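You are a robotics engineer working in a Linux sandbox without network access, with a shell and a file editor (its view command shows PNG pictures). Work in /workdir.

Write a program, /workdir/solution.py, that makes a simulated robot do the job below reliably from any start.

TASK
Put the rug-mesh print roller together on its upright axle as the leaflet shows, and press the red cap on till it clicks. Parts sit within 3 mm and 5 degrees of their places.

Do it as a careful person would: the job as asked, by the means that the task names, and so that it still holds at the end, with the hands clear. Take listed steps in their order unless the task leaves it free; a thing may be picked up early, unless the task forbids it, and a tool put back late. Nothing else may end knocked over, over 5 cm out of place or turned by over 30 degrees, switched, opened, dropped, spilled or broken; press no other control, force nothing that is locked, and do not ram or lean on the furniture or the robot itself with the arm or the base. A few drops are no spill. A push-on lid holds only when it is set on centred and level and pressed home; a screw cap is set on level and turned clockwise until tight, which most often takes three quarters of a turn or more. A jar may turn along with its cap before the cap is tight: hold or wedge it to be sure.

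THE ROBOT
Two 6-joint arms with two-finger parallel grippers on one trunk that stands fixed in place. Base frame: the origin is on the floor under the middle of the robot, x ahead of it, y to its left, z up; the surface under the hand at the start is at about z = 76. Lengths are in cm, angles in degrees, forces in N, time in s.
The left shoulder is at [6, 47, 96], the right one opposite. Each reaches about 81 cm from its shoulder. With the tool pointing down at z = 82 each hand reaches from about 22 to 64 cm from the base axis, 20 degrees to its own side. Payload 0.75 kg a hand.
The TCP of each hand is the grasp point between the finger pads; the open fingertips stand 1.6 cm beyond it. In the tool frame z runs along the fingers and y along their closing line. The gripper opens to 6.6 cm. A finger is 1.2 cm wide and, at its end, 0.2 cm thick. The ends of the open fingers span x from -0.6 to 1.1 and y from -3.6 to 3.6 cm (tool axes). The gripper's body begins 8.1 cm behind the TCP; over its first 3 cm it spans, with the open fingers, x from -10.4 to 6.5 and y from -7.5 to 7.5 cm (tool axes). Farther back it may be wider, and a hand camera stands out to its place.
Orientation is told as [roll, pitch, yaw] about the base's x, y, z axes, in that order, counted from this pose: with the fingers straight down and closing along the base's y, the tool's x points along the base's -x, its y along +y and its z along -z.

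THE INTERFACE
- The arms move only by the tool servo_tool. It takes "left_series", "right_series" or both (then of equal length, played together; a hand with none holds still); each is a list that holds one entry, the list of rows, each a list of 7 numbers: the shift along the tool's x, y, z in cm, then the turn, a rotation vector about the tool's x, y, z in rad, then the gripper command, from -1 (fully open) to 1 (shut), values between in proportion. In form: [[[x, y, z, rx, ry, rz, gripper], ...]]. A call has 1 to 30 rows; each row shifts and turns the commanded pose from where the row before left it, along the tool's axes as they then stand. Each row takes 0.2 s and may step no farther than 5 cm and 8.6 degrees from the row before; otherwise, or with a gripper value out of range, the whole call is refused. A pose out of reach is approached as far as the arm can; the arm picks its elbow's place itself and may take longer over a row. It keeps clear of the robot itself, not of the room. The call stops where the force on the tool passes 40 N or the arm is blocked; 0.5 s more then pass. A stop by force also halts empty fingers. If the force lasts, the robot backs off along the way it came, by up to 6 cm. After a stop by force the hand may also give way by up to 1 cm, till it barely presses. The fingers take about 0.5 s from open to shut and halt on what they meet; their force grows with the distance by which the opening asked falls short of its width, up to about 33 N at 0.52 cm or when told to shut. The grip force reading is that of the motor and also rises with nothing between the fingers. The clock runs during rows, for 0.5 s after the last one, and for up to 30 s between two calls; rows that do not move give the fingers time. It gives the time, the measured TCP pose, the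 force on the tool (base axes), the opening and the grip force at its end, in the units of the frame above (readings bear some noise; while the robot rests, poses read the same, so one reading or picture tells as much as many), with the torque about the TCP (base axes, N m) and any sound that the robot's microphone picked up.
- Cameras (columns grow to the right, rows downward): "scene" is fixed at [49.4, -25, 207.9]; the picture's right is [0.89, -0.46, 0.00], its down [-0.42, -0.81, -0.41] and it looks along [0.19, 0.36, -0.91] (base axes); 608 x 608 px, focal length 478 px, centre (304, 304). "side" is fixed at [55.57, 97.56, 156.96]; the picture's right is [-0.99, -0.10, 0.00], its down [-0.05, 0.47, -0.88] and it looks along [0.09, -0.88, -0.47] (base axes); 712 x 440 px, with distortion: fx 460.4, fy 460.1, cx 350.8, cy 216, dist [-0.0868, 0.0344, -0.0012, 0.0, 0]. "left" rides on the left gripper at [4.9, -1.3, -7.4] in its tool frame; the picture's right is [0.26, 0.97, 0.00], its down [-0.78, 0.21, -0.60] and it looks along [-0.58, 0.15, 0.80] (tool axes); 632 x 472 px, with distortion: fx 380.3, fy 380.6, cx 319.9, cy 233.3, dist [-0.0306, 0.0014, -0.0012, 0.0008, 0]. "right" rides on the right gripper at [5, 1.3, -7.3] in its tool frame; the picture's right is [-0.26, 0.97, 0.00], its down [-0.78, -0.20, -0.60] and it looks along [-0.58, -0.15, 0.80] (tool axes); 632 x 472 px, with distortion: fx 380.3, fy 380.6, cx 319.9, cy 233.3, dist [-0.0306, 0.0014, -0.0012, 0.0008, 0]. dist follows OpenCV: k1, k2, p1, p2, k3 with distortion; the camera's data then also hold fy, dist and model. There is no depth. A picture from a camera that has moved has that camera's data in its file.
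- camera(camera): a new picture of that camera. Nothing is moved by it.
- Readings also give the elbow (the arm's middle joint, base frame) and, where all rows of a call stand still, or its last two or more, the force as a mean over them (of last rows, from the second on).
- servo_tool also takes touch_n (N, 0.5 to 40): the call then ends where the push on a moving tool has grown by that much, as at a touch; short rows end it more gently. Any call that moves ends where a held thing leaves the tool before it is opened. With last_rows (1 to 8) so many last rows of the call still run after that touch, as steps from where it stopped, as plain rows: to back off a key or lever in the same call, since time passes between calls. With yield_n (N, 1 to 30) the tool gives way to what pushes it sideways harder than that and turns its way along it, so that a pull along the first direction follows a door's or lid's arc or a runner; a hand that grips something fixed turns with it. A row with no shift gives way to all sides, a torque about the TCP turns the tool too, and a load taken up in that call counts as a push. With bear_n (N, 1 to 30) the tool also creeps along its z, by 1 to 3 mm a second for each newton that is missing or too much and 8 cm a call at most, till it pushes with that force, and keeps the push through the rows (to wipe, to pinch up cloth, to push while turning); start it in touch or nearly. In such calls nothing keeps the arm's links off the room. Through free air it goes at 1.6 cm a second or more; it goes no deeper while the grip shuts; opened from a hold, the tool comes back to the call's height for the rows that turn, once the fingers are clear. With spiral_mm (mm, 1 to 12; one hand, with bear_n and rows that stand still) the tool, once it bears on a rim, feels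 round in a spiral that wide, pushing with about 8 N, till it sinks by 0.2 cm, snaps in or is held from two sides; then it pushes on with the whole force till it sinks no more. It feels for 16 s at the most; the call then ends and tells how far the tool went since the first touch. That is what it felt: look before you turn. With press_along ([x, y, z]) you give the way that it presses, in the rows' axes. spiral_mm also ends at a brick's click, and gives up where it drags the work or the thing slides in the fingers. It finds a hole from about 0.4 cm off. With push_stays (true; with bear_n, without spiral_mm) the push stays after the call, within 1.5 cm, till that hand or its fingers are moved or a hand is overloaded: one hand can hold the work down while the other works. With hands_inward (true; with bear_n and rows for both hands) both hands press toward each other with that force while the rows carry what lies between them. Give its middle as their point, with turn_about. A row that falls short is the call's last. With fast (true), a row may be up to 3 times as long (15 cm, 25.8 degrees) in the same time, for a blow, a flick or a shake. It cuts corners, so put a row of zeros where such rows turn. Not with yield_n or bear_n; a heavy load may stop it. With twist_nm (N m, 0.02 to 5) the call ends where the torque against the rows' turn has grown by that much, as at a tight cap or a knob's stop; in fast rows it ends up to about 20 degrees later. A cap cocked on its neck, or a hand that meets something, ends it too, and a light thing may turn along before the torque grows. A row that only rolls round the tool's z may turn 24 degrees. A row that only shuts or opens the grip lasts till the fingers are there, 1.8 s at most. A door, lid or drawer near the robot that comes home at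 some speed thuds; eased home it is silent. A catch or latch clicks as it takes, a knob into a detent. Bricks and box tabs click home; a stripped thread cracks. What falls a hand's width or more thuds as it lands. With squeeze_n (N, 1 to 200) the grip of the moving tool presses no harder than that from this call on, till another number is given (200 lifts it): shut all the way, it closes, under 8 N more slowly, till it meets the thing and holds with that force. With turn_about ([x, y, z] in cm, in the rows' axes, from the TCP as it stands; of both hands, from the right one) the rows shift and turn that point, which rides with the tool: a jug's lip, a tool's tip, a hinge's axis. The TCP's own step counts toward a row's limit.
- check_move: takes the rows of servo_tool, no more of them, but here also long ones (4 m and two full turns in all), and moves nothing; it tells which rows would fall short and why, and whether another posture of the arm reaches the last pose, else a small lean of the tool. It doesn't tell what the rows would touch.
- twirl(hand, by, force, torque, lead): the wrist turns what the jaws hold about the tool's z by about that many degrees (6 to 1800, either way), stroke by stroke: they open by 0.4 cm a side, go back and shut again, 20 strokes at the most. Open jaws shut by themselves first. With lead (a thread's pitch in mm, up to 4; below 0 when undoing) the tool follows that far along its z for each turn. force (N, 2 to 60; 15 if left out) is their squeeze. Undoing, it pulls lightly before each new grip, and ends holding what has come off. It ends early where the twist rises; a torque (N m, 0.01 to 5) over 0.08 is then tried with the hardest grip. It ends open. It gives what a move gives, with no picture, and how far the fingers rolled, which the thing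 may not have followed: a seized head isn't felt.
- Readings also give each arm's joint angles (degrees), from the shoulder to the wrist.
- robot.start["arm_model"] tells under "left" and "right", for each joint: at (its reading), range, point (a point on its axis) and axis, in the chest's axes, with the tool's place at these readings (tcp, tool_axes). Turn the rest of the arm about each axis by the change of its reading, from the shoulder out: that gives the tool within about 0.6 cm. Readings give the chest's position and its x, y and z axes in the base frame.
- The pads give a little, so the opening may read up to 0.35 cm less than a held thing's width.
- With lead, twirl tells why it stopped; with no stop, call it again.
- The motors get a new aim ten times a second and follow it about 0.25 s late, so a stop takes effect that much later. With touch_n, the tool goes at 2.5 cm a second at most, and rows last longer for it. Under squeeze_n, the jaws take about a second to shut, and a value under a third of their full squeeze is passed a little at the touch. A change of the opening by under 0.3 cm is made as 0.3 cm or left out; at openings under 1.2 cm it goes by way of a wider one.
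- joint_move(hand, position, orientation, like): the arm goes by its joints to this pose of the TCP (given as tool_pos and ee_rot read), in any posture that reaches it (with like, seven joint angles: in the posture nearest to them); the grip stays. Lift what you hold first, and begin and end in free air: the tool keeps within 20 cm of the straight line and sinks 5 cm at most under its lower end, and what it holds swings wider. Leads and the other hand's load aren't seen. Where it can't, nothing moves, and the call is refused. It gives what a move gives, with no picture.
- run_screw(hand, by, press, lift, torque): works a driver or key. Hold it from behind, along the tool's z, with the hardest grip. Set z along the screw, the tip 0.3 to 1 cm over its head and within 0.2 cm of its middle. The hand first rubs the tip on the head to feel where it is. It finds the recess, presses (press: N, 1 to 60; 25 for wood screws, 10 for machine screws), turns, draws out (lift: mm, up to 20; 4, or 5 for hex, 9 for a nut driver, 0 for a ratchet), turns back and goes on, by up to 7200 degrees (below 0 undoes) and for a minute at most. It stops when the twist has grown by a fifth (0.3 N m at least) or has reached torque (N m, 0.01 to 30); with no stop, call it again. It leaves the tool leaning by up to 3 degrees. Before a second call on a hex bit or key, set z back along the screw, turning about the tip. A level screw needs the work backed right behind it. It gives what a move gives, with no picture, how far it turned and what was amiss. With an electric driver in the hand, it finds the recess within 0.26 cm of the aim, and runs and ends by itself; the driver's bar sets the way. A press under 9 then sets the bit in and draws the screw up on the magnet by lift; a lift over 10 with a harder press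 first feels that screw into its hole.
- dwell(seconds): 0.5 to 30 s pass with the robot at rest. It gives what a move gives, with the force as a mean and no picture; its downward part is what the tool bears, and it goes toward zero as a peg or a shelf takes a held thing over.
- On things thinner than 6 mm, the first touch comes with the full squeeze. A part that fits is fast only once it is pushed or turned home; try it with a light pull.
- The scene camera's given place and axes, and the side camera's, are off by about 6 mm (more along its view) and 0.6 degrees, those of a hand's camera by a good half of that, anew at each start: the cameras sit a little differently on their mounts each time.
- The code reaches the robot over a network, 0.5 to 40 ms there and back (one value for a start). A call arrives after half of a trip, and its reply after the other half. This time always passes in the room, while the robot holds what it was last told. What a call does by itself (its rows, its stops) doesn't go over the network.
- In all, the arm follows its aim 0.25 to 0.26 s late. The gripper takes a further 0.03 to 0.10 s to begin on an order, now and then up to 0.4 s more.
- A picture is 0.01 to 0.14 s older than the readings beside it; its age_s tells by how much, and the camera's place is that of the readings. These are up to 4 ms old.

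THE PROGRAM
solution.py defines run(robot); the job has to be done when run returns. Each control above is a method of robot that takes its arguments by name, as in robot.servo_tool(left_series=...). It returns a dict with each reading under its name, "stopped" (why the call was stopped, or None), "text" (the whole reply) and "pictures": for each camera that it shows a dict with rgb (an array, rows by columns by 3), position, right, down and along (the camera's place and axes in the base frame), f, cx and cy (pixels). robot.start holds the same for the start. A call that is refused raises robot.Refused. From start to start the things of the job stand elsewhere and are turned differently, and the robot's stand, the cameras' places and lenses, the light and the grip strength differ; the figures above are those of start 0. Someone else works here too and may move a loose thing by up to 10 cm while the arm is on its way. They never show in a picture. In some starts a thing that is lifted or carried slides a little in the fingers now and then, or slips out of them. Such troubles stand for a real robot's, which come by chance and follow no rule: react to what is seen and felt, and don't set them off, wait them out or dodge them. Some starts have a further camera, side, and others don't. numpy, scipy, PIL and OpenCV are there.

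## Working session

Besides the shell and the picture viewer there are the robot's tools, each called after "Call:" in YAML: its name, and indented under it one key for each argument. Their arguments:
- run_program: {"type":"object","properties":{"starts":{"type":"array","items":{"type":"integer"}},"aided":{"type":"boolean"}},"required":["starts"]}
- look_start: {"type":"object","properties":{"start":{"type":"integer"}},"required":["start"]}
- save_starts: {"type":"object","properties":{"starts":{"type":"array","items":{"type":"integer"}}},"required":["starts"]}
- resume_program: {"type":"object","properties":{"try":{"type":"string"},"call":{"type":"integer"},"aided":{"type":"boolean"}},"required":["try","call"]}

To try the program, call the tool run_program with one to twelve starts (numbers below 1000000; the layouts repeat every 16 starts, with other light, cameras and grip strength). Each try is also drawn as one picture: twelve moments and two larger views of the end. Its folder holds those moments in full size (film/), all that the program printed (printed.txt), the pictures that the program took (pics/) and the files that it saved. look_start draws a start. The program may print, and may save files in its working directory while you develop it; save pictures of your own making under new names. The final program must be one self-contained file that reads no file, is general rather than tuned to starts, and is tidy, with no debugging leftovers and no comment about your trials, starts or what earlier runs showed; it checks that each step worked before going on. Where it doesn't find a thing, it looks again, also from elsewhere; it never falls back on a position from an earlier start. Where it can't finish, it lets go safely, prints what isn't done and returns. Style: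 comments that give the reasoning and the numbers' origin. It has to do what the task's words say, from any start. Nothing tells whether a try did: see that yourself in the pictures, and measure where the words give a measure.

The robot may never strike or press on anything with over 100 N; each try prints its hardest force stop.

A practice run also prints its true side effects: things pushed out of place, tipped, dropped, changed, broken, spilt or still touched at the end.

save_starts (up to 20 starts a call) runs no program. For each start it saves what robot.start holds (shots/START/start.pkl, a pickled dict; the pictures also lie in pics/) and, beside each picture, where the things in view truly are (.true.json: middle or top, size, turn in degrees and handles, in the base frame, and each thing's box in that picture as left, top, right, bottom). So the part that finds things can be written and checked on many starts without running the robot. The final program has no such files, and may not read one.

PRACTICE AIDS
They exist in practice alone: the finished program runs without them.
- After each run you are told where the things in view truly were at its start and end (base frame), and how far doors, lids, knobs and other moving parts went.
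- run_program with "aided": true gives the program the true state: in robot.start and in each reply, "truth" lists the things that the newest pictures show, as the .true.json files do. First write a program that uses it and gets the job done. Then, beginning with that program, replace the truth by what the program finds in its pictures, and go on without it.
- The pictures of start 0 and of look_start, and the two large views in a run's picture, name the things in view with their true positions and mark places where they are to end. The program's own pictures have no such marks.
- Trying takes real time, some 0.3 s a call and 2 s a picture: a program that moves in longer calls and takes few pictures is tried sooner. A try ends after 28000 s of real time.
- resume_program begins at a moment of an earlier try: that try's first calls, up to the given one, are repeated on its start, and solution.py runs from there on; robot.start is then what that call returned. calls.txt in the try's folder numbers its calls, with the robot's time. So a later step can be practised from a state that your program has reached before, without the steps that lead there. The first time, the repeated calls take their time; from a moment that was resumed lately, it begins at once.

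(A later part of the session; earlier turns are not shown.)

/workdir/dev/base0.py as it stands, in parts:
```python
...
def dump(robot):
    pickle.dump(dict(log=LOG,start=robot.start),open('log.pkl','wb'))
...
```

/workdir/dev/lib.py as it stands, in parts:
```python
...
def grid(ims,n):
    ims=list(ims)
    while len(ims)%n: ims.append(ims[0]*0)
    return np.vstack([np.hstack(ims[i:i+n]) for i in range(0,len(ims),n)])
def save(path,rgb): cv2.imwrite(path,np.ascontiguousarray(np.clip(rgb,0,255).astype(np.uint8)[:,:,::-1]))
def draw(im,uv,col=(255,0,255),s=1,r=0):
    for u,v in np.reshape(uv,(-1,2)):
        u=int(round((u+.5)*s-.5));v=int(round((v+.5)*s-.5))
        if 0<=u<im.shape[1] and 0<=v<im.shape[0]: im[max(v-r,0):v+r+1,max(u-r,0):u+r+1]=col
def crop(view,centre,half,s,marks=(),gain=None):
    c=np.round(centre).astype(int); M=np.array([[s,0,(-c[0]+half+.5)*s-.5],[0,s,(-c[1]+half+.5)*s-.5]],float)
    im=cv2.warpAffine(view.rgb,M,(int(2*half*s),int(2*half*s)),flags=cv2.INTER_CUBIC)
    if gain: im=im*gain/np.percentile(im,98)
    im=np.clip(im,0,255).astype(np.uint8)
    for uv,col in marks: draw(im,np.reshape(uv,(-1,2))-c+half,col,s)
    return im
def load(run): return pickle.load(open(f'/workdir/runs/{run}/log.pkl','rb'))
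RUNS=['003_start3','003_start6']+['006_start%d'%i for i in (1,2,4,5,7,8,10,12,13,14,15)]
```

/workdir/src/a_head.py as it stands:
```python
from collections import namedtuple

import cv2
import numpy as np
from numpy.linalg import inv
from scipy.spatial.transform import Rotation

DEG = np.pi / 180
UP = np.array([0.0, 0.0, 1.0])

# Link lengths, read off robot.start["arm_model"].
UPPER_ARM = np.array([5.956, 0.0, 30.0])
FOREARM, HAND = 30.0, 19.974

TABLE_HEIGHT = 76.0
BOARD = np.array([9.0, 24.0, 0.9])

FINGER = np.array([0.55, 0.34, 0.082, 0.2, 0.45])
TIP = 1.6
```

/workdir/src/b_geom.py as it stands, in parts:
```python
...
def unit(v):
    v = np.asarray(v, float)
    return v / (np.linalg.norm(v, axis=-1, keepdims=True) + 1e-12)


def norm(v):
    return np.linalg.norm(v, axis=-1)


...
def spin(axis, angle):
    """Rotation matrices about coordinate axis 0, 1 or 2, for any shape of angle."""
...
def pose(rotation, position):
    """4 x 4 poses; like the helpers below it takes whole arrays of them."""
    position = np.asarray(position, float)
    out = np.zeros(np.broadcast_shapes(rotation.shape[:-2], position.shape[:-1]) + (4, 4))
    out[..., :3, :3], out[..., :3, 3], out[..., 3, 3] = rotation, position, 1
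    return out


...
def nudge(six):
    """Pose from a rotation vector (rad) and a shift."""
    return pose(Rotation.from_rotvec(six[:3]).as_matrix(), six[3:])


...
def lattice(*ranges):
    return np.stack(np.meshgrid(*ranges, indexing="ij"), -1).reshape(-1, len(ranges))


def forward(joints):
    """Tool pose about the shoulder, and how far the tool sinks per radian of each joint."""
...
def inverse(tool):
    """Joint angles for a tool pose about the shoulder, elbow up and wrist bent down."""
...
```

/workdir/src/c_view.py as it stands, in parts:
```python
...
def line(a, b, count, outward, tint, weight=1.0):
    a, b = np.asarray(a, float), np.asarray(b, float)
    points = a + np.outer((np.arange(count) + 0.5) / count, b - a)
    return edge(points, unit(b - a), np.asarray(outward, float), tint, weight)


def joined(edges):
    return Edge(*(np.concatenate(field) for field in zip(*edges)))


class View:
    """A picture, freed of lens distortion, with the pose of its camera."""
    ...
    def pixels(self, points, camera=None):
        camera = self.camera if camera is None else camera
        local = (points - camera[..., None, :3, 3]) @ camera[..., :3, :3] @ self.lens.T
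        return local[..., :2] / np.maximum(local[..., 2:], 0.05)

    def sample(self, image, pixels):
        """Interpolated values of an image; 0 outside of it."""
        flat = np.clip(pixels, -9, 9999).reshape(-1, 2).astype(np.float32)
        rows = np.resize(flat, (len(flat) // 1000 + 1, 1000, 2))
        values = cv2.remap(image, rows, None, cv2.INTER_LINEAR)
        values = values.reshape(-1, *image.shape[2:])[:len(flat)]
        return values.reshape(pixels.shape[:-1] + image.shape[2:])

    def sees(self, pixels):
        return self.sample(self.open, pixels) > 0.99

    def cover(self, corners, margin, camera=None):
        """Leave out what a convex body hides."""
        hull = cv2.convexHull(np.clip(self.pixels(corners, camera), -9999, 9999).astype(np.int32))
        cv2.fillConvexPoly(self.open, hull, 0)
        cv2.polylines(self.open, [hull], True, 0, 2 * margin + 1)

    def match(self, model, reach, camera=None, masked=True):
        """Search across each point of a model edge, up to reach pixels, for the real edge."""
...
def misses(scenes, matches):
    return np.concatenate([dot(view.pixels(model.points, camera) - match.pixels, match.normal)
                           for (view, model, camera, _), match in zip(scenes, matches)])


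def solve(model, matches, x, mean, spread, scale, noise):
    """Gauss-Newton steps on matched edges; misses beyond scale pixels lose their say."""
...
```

View /workdir/tmp/g.png

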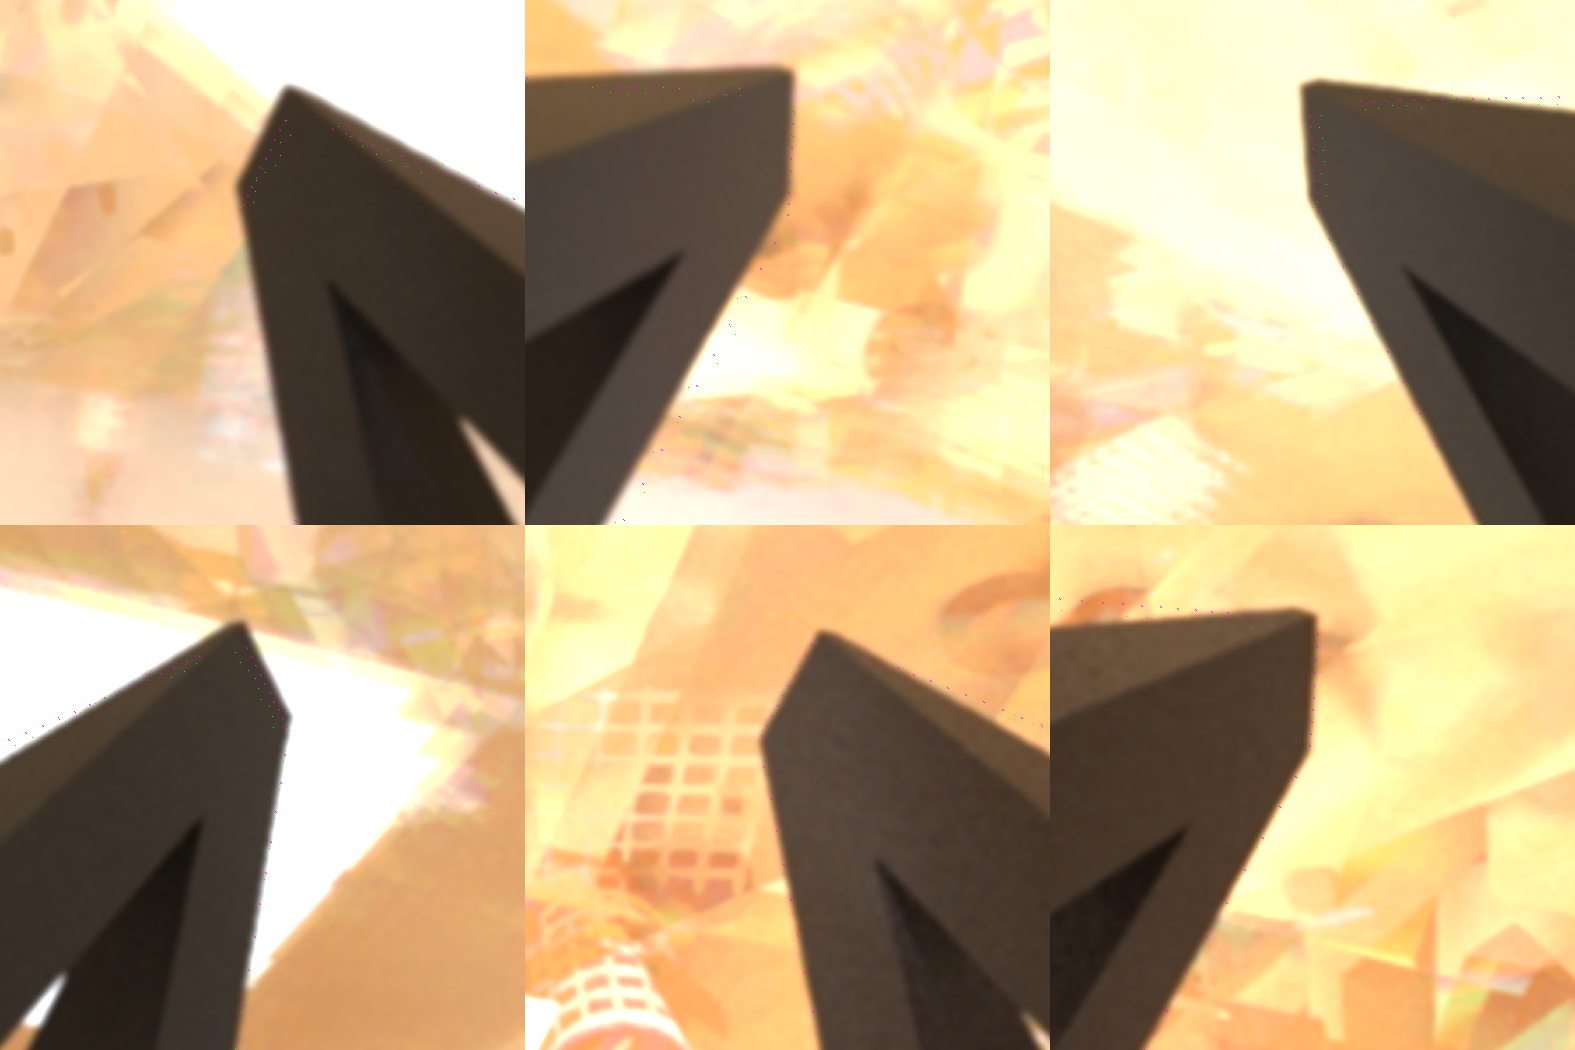

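```bash
cd /workdir; cat > /tmp/a.py <<'E'
exec(open('dev/lib.py').read())
def fedge(F,gap=6.6):
    w,dw,di,t,dt,w2,dw2,g0,g1=F; out=[]
    for s in (1,-1):
        g=gap/2+g0
        out+= [line([-w2*.8,s*(g+g1),1.6],[w*.8,s*(g+g1),1.6],10,[0,-s,1],LIGHTER),
               line([w+dw*.2,s*(g+t+dt*.2),1.4],[w+dw*2.8,s*(g+t+dt*2.8),-1.2],20,[1,0,0],LIGHTER),
               line([-w2-dw2*.2,s*(g+di*.2),1.4],[-w2-dw2*5.5,s*(g+di*5.5),-3.9],20,[-1,0,0],LIGHTER)]
    return joined(out)
def mount(s):
    z=unit([-.577,-.1525*s,.8025]); x=unit([-.256*s,.9667,0]); x=unit(x-z*(x@z)); return pose(np.c_[x,np.cross(z,x),z],[4.85,1.3*s,-7.38])
V=[]
for run in RUNS:
    L=load(run)
    for h,s in (('left',-1),('right',1)):
        E=[e for e in L['log'] if e['tag']=='pic' and e['cam']==h]
        p=dict(E[0]['pic']); p['rgb']=np.minimum(np.sort([e['pic']['rgb'] for e in E],0)[int(len(E)*.7)],150)
        V.append((View(p,mount(s)),s,E[0]['r'][h+'_finger_gap']))
F0=F=np.array([.6,.34,.082,.2,.45,.6,.34,0,0]); sp=np.r_[[.4*DEG]*3,[.3]*3]
X=np.zeros((len(V),6));n=len(V)
def model(x):
    e=fedge(x[:9]); return [(v,e,mount(s)@nudge(x[9+6*i:15+6*i]),False) for i,(v,s,g) in enumerate(V)]
x=np.r_[F,X.ravel()]
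for reach in (30,20,12,8,5):
    Ms=[v.match(e,reach,c,False) for v,e,c,_ in model(x)]
    x,C=solve(model,Ms,x,np.r_[F0,np.zeros(6*n)],np.r_[[.1]*7,1e-4,.1,np.tile(sp,n)],reach,1.); F=x[:9]; X=x[9:].reshape(-1,6); print(F,X.mean(0),X.std(0))
m=misses(model(x),Ms).reshape(n,-1); w=np.array([k.weight for k in Ms]); print(((m*w)[::2].sum(0)/(w[::2].sum(0)+1e-9)).round(1));print(np.sqrt((m*m*w).sum(1)/w.sum(1)),w.mean(1))
print(np.c_[X[:,:3]/DEG,X[:,3:]], np.sqrt(np.diag(C))[:15])
E
python /tmp/a.py
```

```text
[ 0.741  0.176  0.1    0.608  0.579  0.272  0.369  0.    -0.023] [ 0.005 -0.003  0.002 -0.064  0.087  0.247] [0.012 0.013 0.007 0.164 0.189 0.389]
[ 0.729  0.22   0.096  0.171  0.359  0.248  0.351 -0.     0.   ] [-0.     0.001 -0.    -0.105  0.175  0.064] [0.004 0.003 0.004 0.236 0.192 0.386]
[0.709 0.212 0.094 0.258 0.41  0.251 0.347 0.    0.   ] [-0.001  0.     0.    -0.102  0.178  0.057] [0.003 0.003 0.004 0.221 0.197 0.387]
[0.71  0.212 0.093 0.256 0.409 0.25  0.345 0.    0.001] [-0.001  0.     0.    -0.1    0.181  0.054] [0.003 0.003 0.004 0.221 0.198 0.387]
[0.711 0.211 0.093 0.249 0.414 0.25  0.345 0.    0.001] [-0.001  0.     0.    -0.101  0.181  0.055] [0.003 0.003 0.004 0.221 0.197 0.387]
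[ 0.1 -0.   0.   0.1  0.1 -0.  -0.   0.  -0.  -0.   0.   0.1  0.  -0.  -0.1  0.  -0.  -0.   0.1 -0.  -0.   0.1  0.   0.   0.1  0.  -0.  -0.  -0.1 -0.1 -0.1 -0.  -0.  -0.   0.1  0.1  0.   0.1  0.
  0.1  0.   0.1  0.  -0.1 -0.1 -0.1 -0.  -0.1 -0.1  0.  -0.1 -0.  -0.   0.1 -0.   0.1  0.1  0.2  0.1  0.2 -0.  -0.1 -0.  -0.1 -0.1 -0.1 -0.1  0.  -0.  -0.   0.  -0.   0.   0.   0.  -0.1 -0.   0.
 -0.  -0.  -0.1 -0.1 -0.1  0.   0.  -0.  -0.1 -0.1 -0.  -0.1 -0.  -0.   0.  -0.  -0.   0.  -0.  -0.  -0.   0. ]
[0.211 0.18  0.185 0.153 0.152 0.162 0.148 0.156 0.175 0.183 0.183 0.192 0.175 0.144 0.163 0.168 0.168 0.152 0.22  0.244 0.157 0.169 0.203 0.188 0.187 0.182] [1.   1.   1.   1.   1.   1.   1.   1.   1.   0.99 1.   1.   1.   1.   1.   1.   1.   1.   1.   1.   1.   1.   1.   1.   1.   1.  ]
[[ 0.11   0.257  0.007  0.359  0.463 -0.403]
 [ 0.054 -0.322  0.272 -0.224  0.02  -0.778]
 [ 0.029 -0.128  0.16   0.074  0.456  0.063]
 [ 0.144 -0.057 -0.085 -0.128  0.401 -0.432]
 [-0.134  0.139  0.263 -0.444  0.167  0.209]
 [-0.134  0.14  -0.233  0.232  0.1    0.006]
 [-0.373  0.008 -0.148  0.148  0.216  0.342]
 [ 0.022  0.164  0.019 -0.036  0.248  0.101]
 [-0.339 -0.307 -0.528  0.068 -0.118  0.619]
 [ 0.064  0.253 -0.165 -0.361 -0.153  0.638]
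 [ 0.042 -0.088 -0.21   0.05   0.454 -0.244]
 [ 0.269  0.096  0.079 -0.105 -0.271  0.002]
 [-0.222  0.044 -0.268 -0.138  0.208 -0.237]
 [-0.081  0.282  0.03  -0.059  0.108  0.333]
 [-0.012 -0.062  0.173  0.222  0.145  0.526]
 [ 0.183 -0.384  0.056 -0.05   0.198 -0.131]
 [-0.181  0.256  0.248 -0.318  0.07   0.156]
 [ 0.016 -0.16   0.145 -0.223 -0.055 -0.021]
 [-0.362  0.128 -0.288 -0.357  0.493  0.407]
 [-0.057 -0.06   0.298 -0.45   0.397  0.568]
 [-0.285  0.076 -0.176  0.018  0.147  0.688]
 [-0.045 -0.005  0.311 -0.279  0.319 -0.064]
 [-0.005  0.087  0.062  0.013  0.268 -0.15 ]
 [-0.065  0.081  0.049  0.101  0.283 -0.535]
 [-0.165  0.052 -0.189 -0.388  0.047  0.196]
 [ 0.221  0.118  0.262 -0.35   0.087 -0.431]] [0.047 0.006 0.004 0.054 0.019 0.046 0.008 0.    0.008 0.003 0.003 0.001 0.031 0.047 0.035]
```

```bash
cd /workdir; cat dev/exp3.py; cat > /tmp/a.py <<'E'
exec(open('dev/lib.py').read())
L=load('005_start9')
E=[e for e in L['log'] if e['tag']=='pic']
print([(e['cam'],e['name'],e['r'][e['h']+'_finger_gap']) for e in E])
save('tmp/g.png',grid([cv2.resize(e['pic']['rgb'],(632,472)) for e in E],4)[::2,::2])
E
python /tmp/a.py
```

```text
def run(robot):
    A={h:Arm(robot,h) for h in SH}
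    l,r=A['left'],A['right']
    r.move([30,-30,103],ori(60,20)); r.move([32,-14,97],ori(90,55)); r.show('r')
    for yaw,g in ((0,-1),(-45,-1),(-90,-1),(-90,0),(-90,1),(-150,-1)):
        l.g=g; l.move([32,12,93],ori(yaw,0),wait=3); l.show('l'); l.pic('g','right')
        if yaw==-90: l.pic('own')
    l.g=-1; l.move([32,12,100],ori(-45,0))
    for g in (-.2,.2,.5):
        l.g=g; l.play(l.still(4)); l.show('g'); l.pic('own')
    dump(robot)
[('right', 'g', 6.59), ('right', 'g', 6.59), ('right', 'g', 6.59), ('left', 'own', 6.59), ('right', 'g', 3.3), ('left', 'own', 3.3), ('right', 'g', 0.0), ('left', 'own', 0.0), ('right', 'g', 6.59), ('left', 'own', 3.99), ('left', 'own', 2.6), ('left', 'own', 1.7)]
```

View /workdir/tmp/g.png

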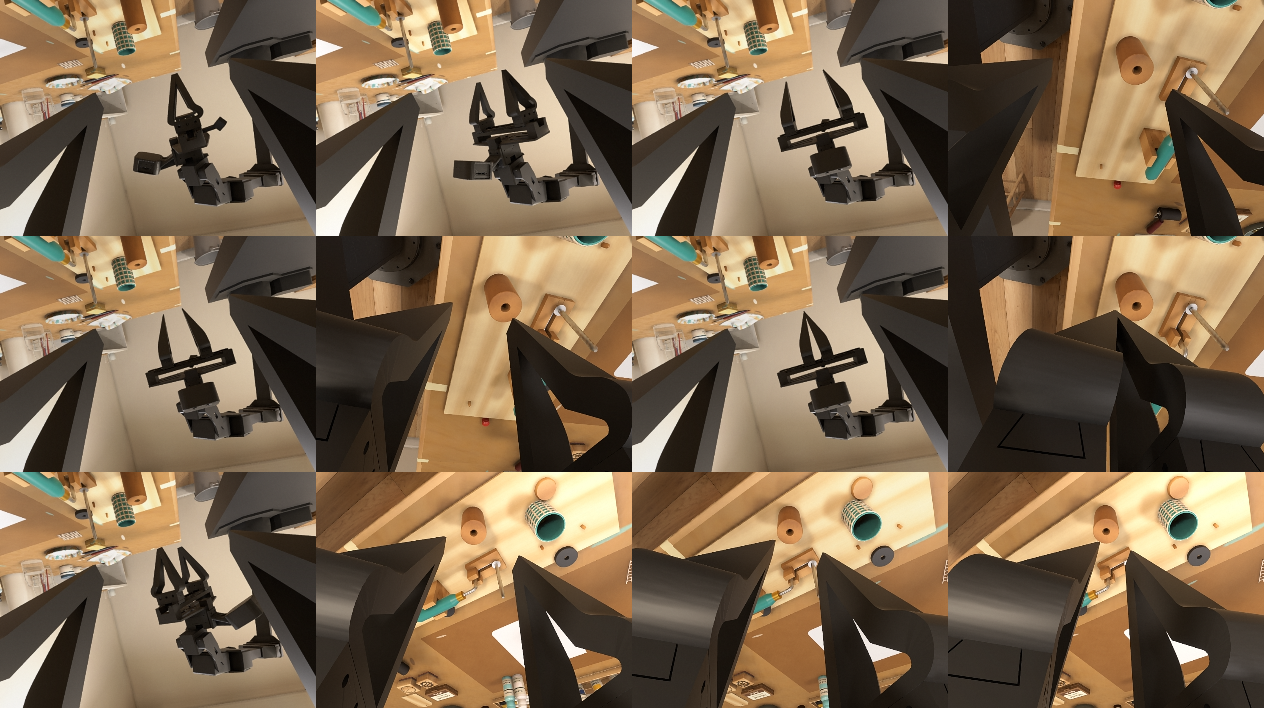

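```bash
cd /workdir; cat > /tmp/a.py <<'E'
exec(open('dev/lib.py').read())
def fedge(F,gap=6.6):
    w,dw,di,t,dt,w2,dw2,g0,g1=F; out=[]
    for s in (1,-1):
        g=gap/2+g0
        out+= [line([-w2*.8,s*(g+g1),1.6],[w*.8,s*(g+g1),1.6],10,[0,-s,1],LIGHTER),
               line([w+dw*.2,s*(g+t+dt*.2),1.4],[w+dw*2.8,s*(g+t+dt*2.8),-1.2],20,[1,0,0],LIGHTER),
               line([-w2-dw2*.2,s*(g+di*.2),1.4],[-w2-dw2*5.5,s*(g+di*5.5),-3.9],20,[-1,0,0],LIGHTER)]
    return joined(out)
def mount(s):
    z=unit([-.577,-.1525*s,.8025]); x=unit([-.256*s,.9667,0]); x=unit(x-z*(x@z)); return pose(np.c_[x,np.cross(z,x),z],[4.85,1.3*s,-7.38])
L=load('005_start9')
V=[(View(e['pic'],None),e['r']['left_finger_gap']) for e in L['log'] if e['tag']=='pic' and e['name']=='own' and e['r']['left_finger_gap']>1]
F0=np.array([0.711,0.211,0.093,0.249,0.414,0.25,0.345,0,0])
def model(x): return [(v,fedge(x[:9],g),mount(-1)@nudge(x[9:]),False) for v,g in V]
x=np.r_[F0,np.zeros(6)]
for sd in (1e-4,.1):
    f=fit(model,x,np.r_[[sd]*8,1e-4,[.4*DEG]*3,[.3]*3],[30,20,12,8,5,3,2],np.r_[F0,np.zeros(6)],1.); x=f.x
    print(f.x,f.support,np.sqrt(np.diag(f.covariance)))
ims=[]
for (v,e,c,_) in model(x):
    im=v.rgb.clip(0,255).astype(np.uint8); draw(im,v.pixels(e.points,c),r=1); ims.append(im)
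save('tmp/g.png',grid(ims,3))
E
python /tmp/a.py
```

```text
[ 0.711  0.211  0.093  0.249  0.414  0.25   0.345 -0.    -0.    -0.002 -0.004 -0.001 -0.133  0.341 -0.33 ] [0.946 0.969 0.989 0.972 0.934] [0.    0.    0.    0.    0.    0.    0.    0.    0.    0.002 0.001 0.001 0.014 0.017 0.01 ]
[ 0.73   0.202  0.101  0.215  0.43   0.253  0.361 -0.016  0.    -0.002  0.    -0.001 -0.177  0.324 -0.258] [0.956 0.986 0.983 0.99  0.964] [0.07  0.011 0.003 0.039 0.022 0.07  0.011 0.005 0.    0.006 0.002 0.001 0.031 0.084 0.05 ]
```

```bash
cd /workdir; python - <<'E'
s=open('src/a_head.py').read()
s=s[:s.index('FINGER =')]+'''TIP = 1.6
OPEN = 6.6
HANDLE_RADIUS = 1.1
HANDLE_ENDS = np.array([[2.5, -5.5, 6.6], [2.5, -13.0, 6.6]])
'''
open('src/a_head.py','w').write(s)
E
cat > src/d_models.py <<'E'


# ---------------------------------------------------------------- what the fixed things look like

def board_edge(spacing=0.5):
    corners = BOARD * [[-1, -1, 1], [1, -1, 1], [1, 1, 1], [-1, 1, 1]]
    return joined([line(a, b, int(norm(b - a) / spacing), np.cross(unit(b - a), UP), DARKER)
                   for a, b in zip(corners, np.roll(corners, -1, 0))])


def finger_point(side, gap, front, outer, back):
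    """A point on one of a finger's four long edges, back cm behind its tip, in the tool frame.

    Widths and slopes are measured on the fingers' outlines in the hand cameras.
    """
    x = 0.71 + 0.211 * back if front else -0.25 - 0.345 * back
    y = min(0.25 + 0.414 * back, 2.9) if outer else 0.093 * back
    return np.array([x, side * (gap / 2 + y), TIP - back])


def finger_edge(gap):
    """The three edges of each finger that the hand's camera sees against the room."""
    edges = []
    for side in (-1, 1):
        spans = [((0, 0, 0), (1, 0, 0), 10, [0, -side, 1]), ((1, 1, 0.2), (1, 1, 2.8), 20, [1, 0, 0]),
                 ((0, 0, 0.2), (0, 0, 5.5), 20, [-1, 0, 0])]
        edges += [line(finger_point(side, gap, *a), finger_point(side, gap, *b), count, out, LIGHTER)
                  for a, b, count, out in spans]
    return joined(edges)


def board_contrast(view, frames):
    """For many board poses in the camera's frame, how well each explains the picture."""
    log = np.log(cv2.GaussianBlur(view.rgb, (0, 0), 1.5) + 20)
    light = np.where(view.open > 0, log[..., 1] + log[..., 2], np.nan).astype(np.float32) / 2
    teal = np.clip(log[..., 1] - log[..., 0] + 0.1, 0, 0.3) * view.open
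    rim = board_edge(1.5)
    handle = np.linspace(*HANDLE_ENDS, 12)
    scores = []
    for batch in np.array_split(inv(frames), len(frames) // 2000 + 1):
        inner, outer = (view.sample(light, view.pixels(rim.points + d * rim.outward, batch))
                        for d in (-0.6, 0.6))
        step = np.where((inner > 4) & (outer > 3), np.clip(inner - outer, -0.3, 0.3), 0)
        scores.append(step.sum(1) + view.sample(teal, view.pixels(handle, batch)).sum(1))
    return np.concatenate(scores)


def scene_view(picture):
    axes = np.array([picture["right"], picture["down"], picture["along"]], float).T
    return View(picture, pose(Rotation.from_matrix(axes).as_matrix(), picture["position"]))


def find_board(view):
    """The board's pose in the base frame: the best of all places and turns in the arms' reach."""
    def frames(x):
        return pose(spin(2, x[..., 2]), np.stack([x[..., 0], x[..., 1], 0 * x[..., 0] + TABLE_HEIGHT], -1))

    places = lattice(np.arange(26, 60, 1.0), np.arange(-26, 27, 1.0), np.arange(0, 360, 4) * DEG)
    best = places[board_contrast(view, inv(view.camera) @ frames(places)).argmax()]
    rim = board_edge()
    found = fit(lambda x: [(view, rim, inv(frames(x)) @ view.camera, True)], best, [1, 1, 3 * DEG], [4, 3, 2])
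    return frames(found.x), found.support[0]
E
cat > src/e_arm.py <<'E'


# ---------------------------------------------------------------- where an arm truly is

class Arm:
    """Maps an arm's readings to the true poses of its fingers and camera, in the board's frame.

    The readings are some degrees off. That is put down to joint offsets, joints that sag with
    their lever, the shoulder's place and the camera's mount, all fitted to pictures of the board.
    """

    SPREAD = np.r_[[3 * DEG] * 6, [2 * DEG / 50] * 6, [0.5 * DEG] * 2, 2 * DEG, 1.5, 1.5, 0.8,
                   [0.4 * DEG] * 3, [0.4] * 3, [0.15] * 3]

    def __init__(self, name, start):
        self.name = name
        self.side = 1 if name == "left" else -1
        self.shoulder = np.add(start["chest position"], start["arm_model"][name]["point"][1])
        self.board = np.eye(4)
        self.errors = np.zeros(len(self.SPREAD))
        look, right = unit([-0.577, 0.153 * self.side, 0.802]), unit([0.256 * self.side, 0.967, 0])
        axes = Rotation.from_matrix(np.c_[right, np.cross(look, right), look]).as_matrix()
        self.nominal_mount = pose(axes, [4.85, -1.3 * self.side, -7.38])

    def read_pose(self, readings):
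        """The tool's pose about the shoulder as the motors tell it."""
        angles = Rotation.from_euler("xyz", readings[self.name + "_ee_rot"], degrees=True)
        return pose(angles.as_matrix() @ spin(1, np.pi), readings[self.name + "_tool_pos"] - self.shoulder)

    def root(self, errors):
        return inv(self.board) @ pose(np.eye(3), self.shoulder) @ nudge(errors[12:18])

    def mount(self, errors=None):
        return self.nominal_mount @ nudge((self.errors if errors is None else errors)[18:24])

    def tool_at(self, joints, errors=None):
        errors = self.errors if errors is None else errors
        true = joints + errors[:6] + errors[6:12] * forward(joints)[1]
        return self.root(errors) @ forward(true)[0] @ pose(np.eye(3), errors[24:27])

    def joints_for(self, tool):
        true = inverse(inv(self.root(self.errors)) @ tool @ pose(np.eye(3), -self.errors[24:27]))
        joints = true - self.errors[:6]
        for _ in range(2):
            joints = true - self.errors[:6] - self.errors[6:12] * forward(joints)[1]
        return joints

    def view(self, picture, readings):
        view = View(picture, None)
        view.joints, view.gap = inverse(self.read_pose(readings)), readings[self.name + "_finger_gap"]
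        self.settle(view)
        return view

    def settle(self, view, margin=3):
        """Give a view its pose by the present calibration, and leave out the fingers."""
        view.tool = self.tool_at(view.joints)
        view.camera = view.tool @ self.mount()
        view.open[:] = 1
        for side in (-1, 1):
            corners = [finger_point(side, view.gap, front, outer, back)
                       for front in (0, 1) for outer in (0, 1) for back in (0, 6)]
            view.cover(np.array(corners), margin, self.mount())

    def scenes(self, views, errors, model):
        cameras = self.tool_at(np.array([view.joints for view in views]), errors) @ self.mount(errors)
        return [(view, model, camera, True) for view, camera in zip(views, cameras)]

    def calibrate(self, views):
        """Fit the errors to pictures of the board; returns each picture's support."""
        rim, fingers = board_edge(), finger_edge(OPEN)
        # The fingers stay put while the room changes behind them, so they stand out in the
        # brightest of all pictures.
        merged = View.__new__(View)
        merged.__dict__.update(views[0].__dict__, rgb=np.max([view.rgb for view in views], 0).clip(0, 140))

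        def own_fingers(x):
            return [(merged, fingers, self.mount(x), False)]

        def everything(x):
            return self.scenes(views, x, rim) + own_fingers(x)

        zero = np.zeros(len(self.SPREAD))
        own = fit(own_fingers, zero, self.SPREAD, [40, 30, 20, 12, 6, 3])
        self.errors, matches = own.x, []
        turns = lattice(np.arange(-8, 8.1), np.arange(-8, 8.1), np.arange(-6, 6.1, 2)) * DEG
        for view in views:
            self.settle(view)
            tried = view.camera @ pose(Rotation.from_rotvec(turns).as_matrix(), np.zeros(3))
            best = tried[(board_contrast(view, inv(tried)) - 5 * norm(turns)).argmax()]
            matches += fit(lambda x: [(view, rim, best @ nudge(x), True)], np.zeros(6),
                           [2 * DEG] * 3 + [1.5] * 3, [14, 10, 6, 4, 3]).matches
            for scale in (60, 20, 8, 3):
                self.errors, _ = solve(lambda x: own_fingers(x) + self.scenes(views[:len(matches)], x, rim),
                                       own.matches + matches, self.errors, zero, self.SPREAD, scale, 3.0)
        found = fit(everything, self.errors, self.SPREAD, [6, 4, 3, 2], zero, 3.0)
        self.errors = found.x
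        for view in views:
            self.settle(view)
        return found
E
cat > dev/cal.py <<'E'
exec(open('/workdir/dev/lib.py').read())
def truth_board(L):
    b=[t for t in L['start']['truth'] if t['name']=='roller project board'][0]['centre']; return np.array([b[0],b[1],76.])
out={}
for run in sys.argv[1:] or RUNS:
    L=load(run); t0=time.time()
    sc=[e['pic'] for e in L['log'] if e['tag']=='pic' and e['cam']=='scene'] or [L['start']['pictures']['scene']]
    B,sup=find_board(scene_view(sc[0]))
    print(run,'board',B[:3,3]-truth_board(L),round(np.arctan2(B[1,0],B[0,0])/DEG,1),'%.2f %.1fs'%(sup,time.time()-t0))
    for h in ('left','right'):
        a=Arm(h,L['start']); a.board=B; t0=time.time()
        E=[e for e in L['log'] if e['tag']=='pic' and e['cam']==h]
        V=[a.view(e['pic'],e['r']) for e in E]
        f=a.calibrate(V); x=f.x
        print(' ',h,'%.1fs'%(time.time()-t0),f.support.round(2),'\n     off',(x[:6]/DEG).round(1),'sag',(x[6:12]/DEG*50).round(1),'root',(x[12:15]/DEG).round(1),x[15:18].round(1),'tool',x[24:].round(2))
        out[run,h]=(B,x)
if len(sys.argv)==1: pickle.dump(out,open('/workdir/tmp/cal.pkl','wb'))
print(np.mean([x[1] for x in out.values()],0)/Arm.SPREAD,np.std([x[1] for x in out.values()],0)/Arm.SPREAD)
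E
python dev/cal.py
```

```text
003_start3 board [-2.182 -0.602  0.   ] -0.1 0.94 1.7s
  left 5.7s [0.96 0.95 0.92 0.94 0.96 0.98 0.88 0.96 0.94 0.78 0.81 0.71 0.85 0.63 0.81 0.73 0.85 0.72 0.85 0.79 0.74 0.71 0.78 0.98] 
     off [ 0.2 -0.5 -0.4 -0.8 -1.4 -0.4] sag [0.  0.  0.  0.9 0.  0. ] root [-0.   0.5  0.1] [-2.8 -0.5  0.1] tool [ 0.09 -0.02 -0.02]
  right 5.7s [0.92 0.93 0.95 0.95 0.98 0.75 0.86 0.98 0.98 0.83 0.92 0.9  0.92 0.91 0.92 0.92 0.9  0.8  0.9  0.93 0.95 0.94 0.92 0.97] 
     off [ 0.   0.5 -0.2 -0.4  0.6  2. ] sag [ 0.  -0.1  0.4  0.1 -0.4  0. ] root [-0.1 -0.5  0. ] [-2.  -0.6  0.1] tool [ 0.13  0.05 -0.08]
003_start6 board [-0.163 -0.196  0.   ] -0.0 0.69 1.6s
  left 5.6s [0.99 0.92 0.88 0.89 0.89 0.94 0.76 0.97 0.93 0.82 0.68 0.75 0.71 0.72 0.71 0.82 0.72 0.82 0.74 0.86 0.75 0.76 0.79 0.98] 
     off [-0.7  0.5 -0.4  2.9  0.4 -3.6] sag [ 0.  -0.1  0.3  0.2 -0.3  0. ] root [ 0.4 -0.2 -0.3] [-0.1 -0.4  0.3] tool [ 0.1  -0.06 -0.03]
  right 5.8s [0.93 0.94 0.91 0.91 0.88 0.86 0.67 0.91 0.93 0.93 0.9  0.97 0.92 0.98 0.93 0.93 0.93 0.88 0.9  0.89 0.94 0.95 0.99 0.98] 
     off [ 0.  -0.  -0.5  0.1 -1.5  0.5] sag [ 0.  -0.1  0.   0.9  0.2  0. ] root [0.1 0.4 0. ] [-0.8 -0.4  0.2] tool [ 0.11  0.06 -0.02]
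006_start1 board [-0.09   0.713  0.   ] -0.1 0.95 1.5s
  left 2.1s [0.97 0.97 0.93 0.84 0.76 0.95 0.96 0.9  0.93 0.76 0.97] 
     off [-0.5  0.3  0.4  2.   0.1  0.8] sag [ 0.  -0.2  0.   0.6 -0.3  0. ] root [ 0.2 -0.2 -0.2] [0.2 0.4 0.3] tool [ 0.13 -0.01 -0.05]
  right 1.5s [0.83 0.82 0.91 0.68 0.69 0.86 0.97 0.97] 
     off [-0.8  0.1  0.3  3.6  2.3 -0.3] sag [ 0.   0.  -0.7 -0.1  0.9  0. ] root [ 0.2  0.1 -0.3] [0.7 0.3 0.3] tool [ 0.06  0.04 -0.01]
006_start2 board [ 2.098 -0.298  0.   ] 0.2 0.93 1.6s
  left 1.3s [0.94 0.93 0.89 0.82 0.89 0.77 0.97] 
     off [ 0.2  0.1 -0.   0.4  0.4  3.1] sag [ 0.  -0.3 -0.2  0.6 -0.7  0. ] root [0.  0.  0.1] [ 1.8 -0.4  0. ] tool [ 0.02 -0.02  0.  ]
  right 2.5s [0.99 0.92 0.92 0.91 0.77 0.8  0.92 0.84 0.89 0.86 0.83 0.98] 
     off [-0.5  0.3 -0.4  2.5  0.7  1.5] sag [ 0.  -0.3  0.4 -0.3 -0.1  0. ] root [-0.2 -0.  -0.2] [ 2.4 -0.7  0.2] tool [ 0.06  0.01 -0.01]
006_start4 board [1.661 0.266 0.   ] 0.6 0.94 1.7s
  left 1.5s [0.91 0.91 0.92 0.8  0.89 0.99 0.81 0.97] 
     off [ 1.  -0.2 -0.2 -3.1 -1.9  0.3] sag [ 0.   0.  -0.1 -0.4 -0.1  0. ] root [-0.1  0.1  0.4] [0.3 0.3 0.1] tool [ 0.04 -0.   -0.01]
  right 2.2s [0.99 0.94 0.94 0.94 0.81 0.78 0.9  0.84 0.96 0.79 0.98] 
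     off [ 0.4  0.2  0.   0.   0.9 -0.3] sag [ 0.  -0.2  0.2 -0.4 -0.1  0. ] root [-0.2 -0.1  0.2] [ 2.5 -0.2  0.2] tool [ 0.08  0.03 -0.  ]
006_start5 board [ 0.926 -0.072  0.   ] -0.0 0.93 1.7s
  left 2.8s [0.95 0.85 0.89 0.92 0.81 0.92 0.72 0.7  0.99 0.82 0.7  0.84 0.98] 
     off [-0.1  0.3 -0.5  0.3  0.4 -3.1] sag [ 0.  -0.3  0.7 -0.2 -0.4  0. ] root [ 0.2  0.1 -0. ] [ 1.  -0.1  0.3] tool [0.05 0.   0.  ]
  right 1.1s [0.97 0.88 0.92 0.65 0.67 0.96] 
     off [ 0.8  0.7 -0.8 -2.3  1.9 -1.2] sag [ 0.  -0.   0.3 -0.4 -1.1  0. ] root [-0.1  0.1  0.4] [ 1.8 -0.2  0.5] tool [ 0.04 -0.02  0.01]
006_start7 board [-0.357  0.192  0.   ] 0.0 0.95 1.7s
  left 2.4s [0.98 0.87 0.89 0.9  0.86 0.81 0.92 0.94 0.68 0.69 0.98] 
     off [ 0.5  0.3  0.3 -2.  -2.1 -9.2] sag [ 0.  -0.1 -0.  -0.2  0.1  0. ] root [ 0.2 -0.4  0.2] [-1.   0.3  0.3] tool [ 0.09 -0.02 -0.03]
  right 2.0s [0.97 0.9  0.93 0.87 0.78 0.76 0.98 0.79 0.99] 
     off [-0.7 -0.4 -0.1  3.2  1.4  2.5] sag [ 0.   0.1 -0.2  0.4 -0.1  0. ] root [ 0.1 -0.  -0.3] [-0.  -0.1 -0.1] tool [ 0.09  0.02 -0.  ]
006_start8 board [-0.888 -0.329  0.   ] -0.8 0.96 1.8s
  left 2.3s [0.16 0.66 0.67 0.62 0.   0.54 0.   0.53] 
     off [-0.3  1.5 -0.1  7.2  0.   1.7] sag [ 0.  -0.8  0.4  0.4  0.7  0. ] root [-0.2  0.2 -0.2] [-2.2 -1.3 -0.1] tool [ 0.08  0.08 -0.02]
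  right 2.6s [0.98 0.92 0.89 0.89 0.8  0.78 0.84 0.81 0.78 0.65 0.99] 
     off [-1.1 -0.5  0.4  3.   0.1 -2.6] sag [ 0.   0.1 -0.2 -0.1  0.1  0. ] root [ 0.2  0.3 -0.5] [-1.2 -0.2  0.3] tool [ 0.11 -0.02 -0.01]
006_start10 board [ 0.4   -0.782  0.   ] 0.1 0.89 1.7s
  left 2.4s [0.97 0.93 0.93 0.8  0.85 0.83 0.87 0.74 0.83 0.81 0.99] 
     off [ 0.3  0.5 -0.4 -1.2  0.7  1.4] sag [ 0.  -0.1  0.3 -0.6  0.2  0. ] root [ 0.3 -0.4  0.1] [ 0.5 -0.7  0.4] tool [0.07 0.02 0.01]
  right 1.7s [0.97 0.79 0.87 0.82 0.78 0.87 0.76 0.86 0.98] 
     off [ 0.3  1.4 -0.6 -1.4  2.6 -1.8] sag [ 0.  -1.1  1.2 -0.7 -0.5  0. ] root [-0.2  0.1  0.1] [ 1.5 -0.9  0.6] tool [0.04 0.06 0.  ]
006_start12 board [-0.806  1.02   0.   ] 0.5 0.94 1.6s
  left 2.6s [0.94 0.9  0.92 0.81 0.76 0.77 0.84 0.82 0.71 0.84 0.67 0.81 0.98] 
     off [-0.2 -0.3  0.5  1.7 -2.3  0.1] sag [ 0.   0.2 -0.4  0.1 -0.   0. ] root [ 0.2 -0.1 -0.1] [-1.8  0.6  0.2] tool [ 0.07  0.03 -0.  ]
  right 0.6s [0.86 0.84 0.73 0.97] 
     off [-0.4  0.3 -0.6  1.9  2.8  0.3] sag [ 0.  -0.4 -0.1  0.2  0.1  0. ] root [ 0.1  0.2 -0.2] [-0.   0.6  0. ] tool [ 0.04  0.01 -0.  ]
006_start13 board [-0.841  0.717  0.   ] 0.4 0.98 1.6s
  left 2.3s [0.97 0.9  0.9  0.92 0.85 0.85 0.82 0.63 0.94 0.68 0.76 0.96] 
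     off [-0.8 -0.  -0.2  4.9 -1.1  0.7] sag [ 0.   0.1 -0.1 -0.   0.5  0. ] root [ 0.2  0.  -0.4] [-1.7  0.2  0.1] tool [ 0.07  0.02 -0.01]
  right 1.4s [0.94 0.92 0.9  0.93 0.89 0.81 0.84 0.99] 
     off [ 0.6  0.2 -0.7 -2.4  0.5  0.4] sag [0.  0.1 0.2 0.7 0.1 0. ] root [-0.   0.   0.3] [-0.7  0.7  0.1] tool [ 0.1   0.03 -0.  ]
006_start14 board [0.217 0.615 0.   ] 0.5 0.96 1.7s
  left 1.2s [0.87 0.91 0.96 0.87 0.79 0.82 0.97] 
     off [ 0.6 -0.1  0.1 -0.9 -0.7 -0. ] sag [ 0.   0.1 -0.5  0.7 -0.3  0. ] root [0.  0.  0.3] [-0.7  0.3  0.2] tool [ 0.07  0.   -0.01]
  right 2.3s [0.99 0.93 0.91 0.93 0.86 0.89 0.91 0.82 0.82 0.73 0.87 0.97] 
     off [ 0.   0.3 -0.4  1.4  0.8 -2.1] sag [ 0.  -0.3  0.1 -0.   0.5  0. ] root [-0.1  0.1  0. ] [0.6 0.1 0.2] tool [ 0.07 -0.01 -0.01]
006_start15 board [ 0.042 -0.315  0.   ] 0.4 0.93 1.6s
  left 2.6s [0.98 0.81 0.91 0.89 0.9  0.92 0.95 0.78 0.98 0.71 0.71 0.72 0.98] 
     off [0.  0.6 0.2 1.9 1.7 0.9] sag [ 0.  -0.3 -0.2 -0.1  0.5  0. ] root [ 0.4 -0.3  0. ] [ 0.3 -0.8  0.3] tool [ 0.13 -0.   -0.03]
  right 1.2s [0.95 0.95 0.95 0.89 0.9  0.89 0.98] 
     off [ 0.3 -0.3 -0.   0.6  0.8 -2.4] sag [ 0.  -0.1  0.2  0.2  0.   0. ] root [-0.   0.2  0.1] [ 0.7 -0.7  0.2] tool [ 0.04  0.03 -0.  ]
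[-0.009  0.075 -0.053  0.298  0.105 -0.139  0.    -0.076  0.045  0.05  -0.011  0.     0.11   0.032 -0.006 -0.021 -0.113  0.258  0.32   0.133  0.068 -0.253  0.475  0.195  0.512  0.084 -0.084] [0.177 0.16  0.122 0.796 0.46  0.811 0.    0.14  0.186 0.217 0.217 0.    0.355 0.47  0.118 0.929 0.344 0.188 0.468 0.467 0.537 0.571 0.495 0.915 0.194 0.203 0.123]
```

```bash
cd /workdir; cat >> dev/lib.py <<'E'
def calibrated(run,h,L=None):
    L=L or load(run); B,x=pickle.load(open('/workdir/tmp/cal.pkl','rb'))[run,h]
    a=Arm(h,L['start']); a.board=B; a.errors=x
    E=[e for e in L['log'] if e['tag']=='pic' and e['cam']==h]; V=[a.view(e['pic'],e['r']) for e in E]
    for v,e in zip(V,E): v.name=e['name']
    return a,V
E
cat > /tmp/a.py <<'E'
exec(open('dev/lib.py').read())
ims=[]
for run,h,i in (('006_start4','left',1),('006_start13','left',3),('006_start7','right',2),('003_start3','left',5)):
    a,V=calibrated(run,h); v=V[i]; rim=board_edge(.25); uv=v.pixels(rim.points); lo=v.pixels(rim.points*[1,1,0]); ok=v.sees(uv)&v.sees(uv+25)&v.sees(uv-25)
    k=np.nonzero(ok)[0]
    for j in np.linspace(0,len(k)-1,6).astype(int): ims.append(crop(v,uv[k[j]],22,6,[(uv,(0,0,255)),(lo,(0,255,0))]))
save('tmp/g.png',grid(ims,6))
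E
python /tmp/a.py
```

```text
(no output)
```

View /workdir/tmp/g.png

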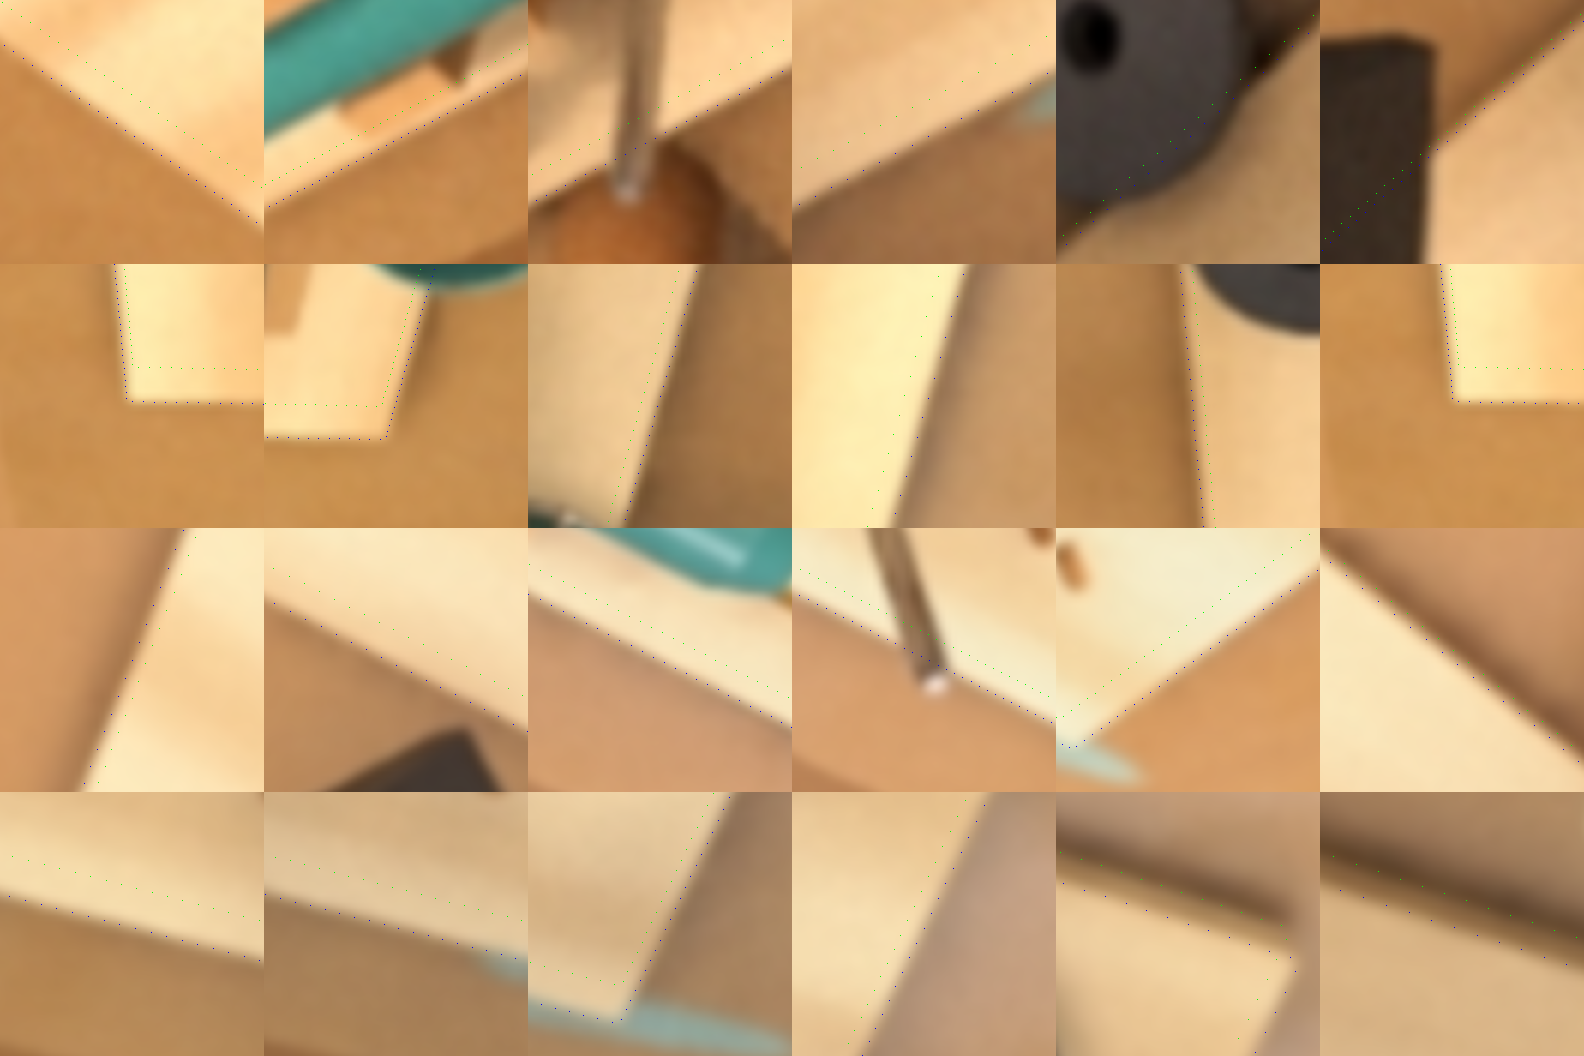

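```bash
cd /workdir; cat >> dev/lib.py <<'E'
KIND={'roller end disc':'disc','wooden roller core':'core','mesh roller sleeve':'sleeve','red axle cap':'cap'}
def true_parts(truth,b=None):
    if b is None: b=[t for t in truth if t['name']=='roller project board'][0]['centre']
    return [(KIND[t['name']],np.array(t['centre'])-[b[0],b[1],76],t) for t in truth if t['name'] in KIND]
E
cat > /tmp/a.py <<'E'
exec(open('dev/lib.py').read())
R={k:[] for k in ('disc','core','sleeve','cap','tip','collar')}
for run in ('006_start4','006_start13','006_start7','006_start14','006_start2','006_start5'):
  L=load(run); P=true_parts(L['start']['truth'])+[('tip',np.array([2.5,3.55,11.3]),0),('collar',np.array([2.5,3.55,2.6]),0)]
  VV=calibrated(run,'left',L)[1]+calibrated(run,'right',L)[1]
  done=set()
  for k,c,t in P[::-1]:
    if k in done: continue
    done.add(k)
    v=min([v for v in VV if v.sees(v.pixels(c[None])).all()],key=lambda v:norm(v.camera[:3,3]-c)); d=norm(v.camera[:3,3]-c)
    half={'disc':2.6,'core':4,'sleeve':4.2,'cap':1.6,'tip':1,'collar':1.6}[k]*380/d; half=int(half)
    R[k].append(cv2.resize(crop(v,v.pixels(c[None])[0],half,260/2/half,[(v.pixels(c[None]),(0,255,0))]),(260,260)))
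save('tmp/g.png',grid(sum(R.values(),[]),6))
E
python /tmp/a.py
```

```text
(no output)
```

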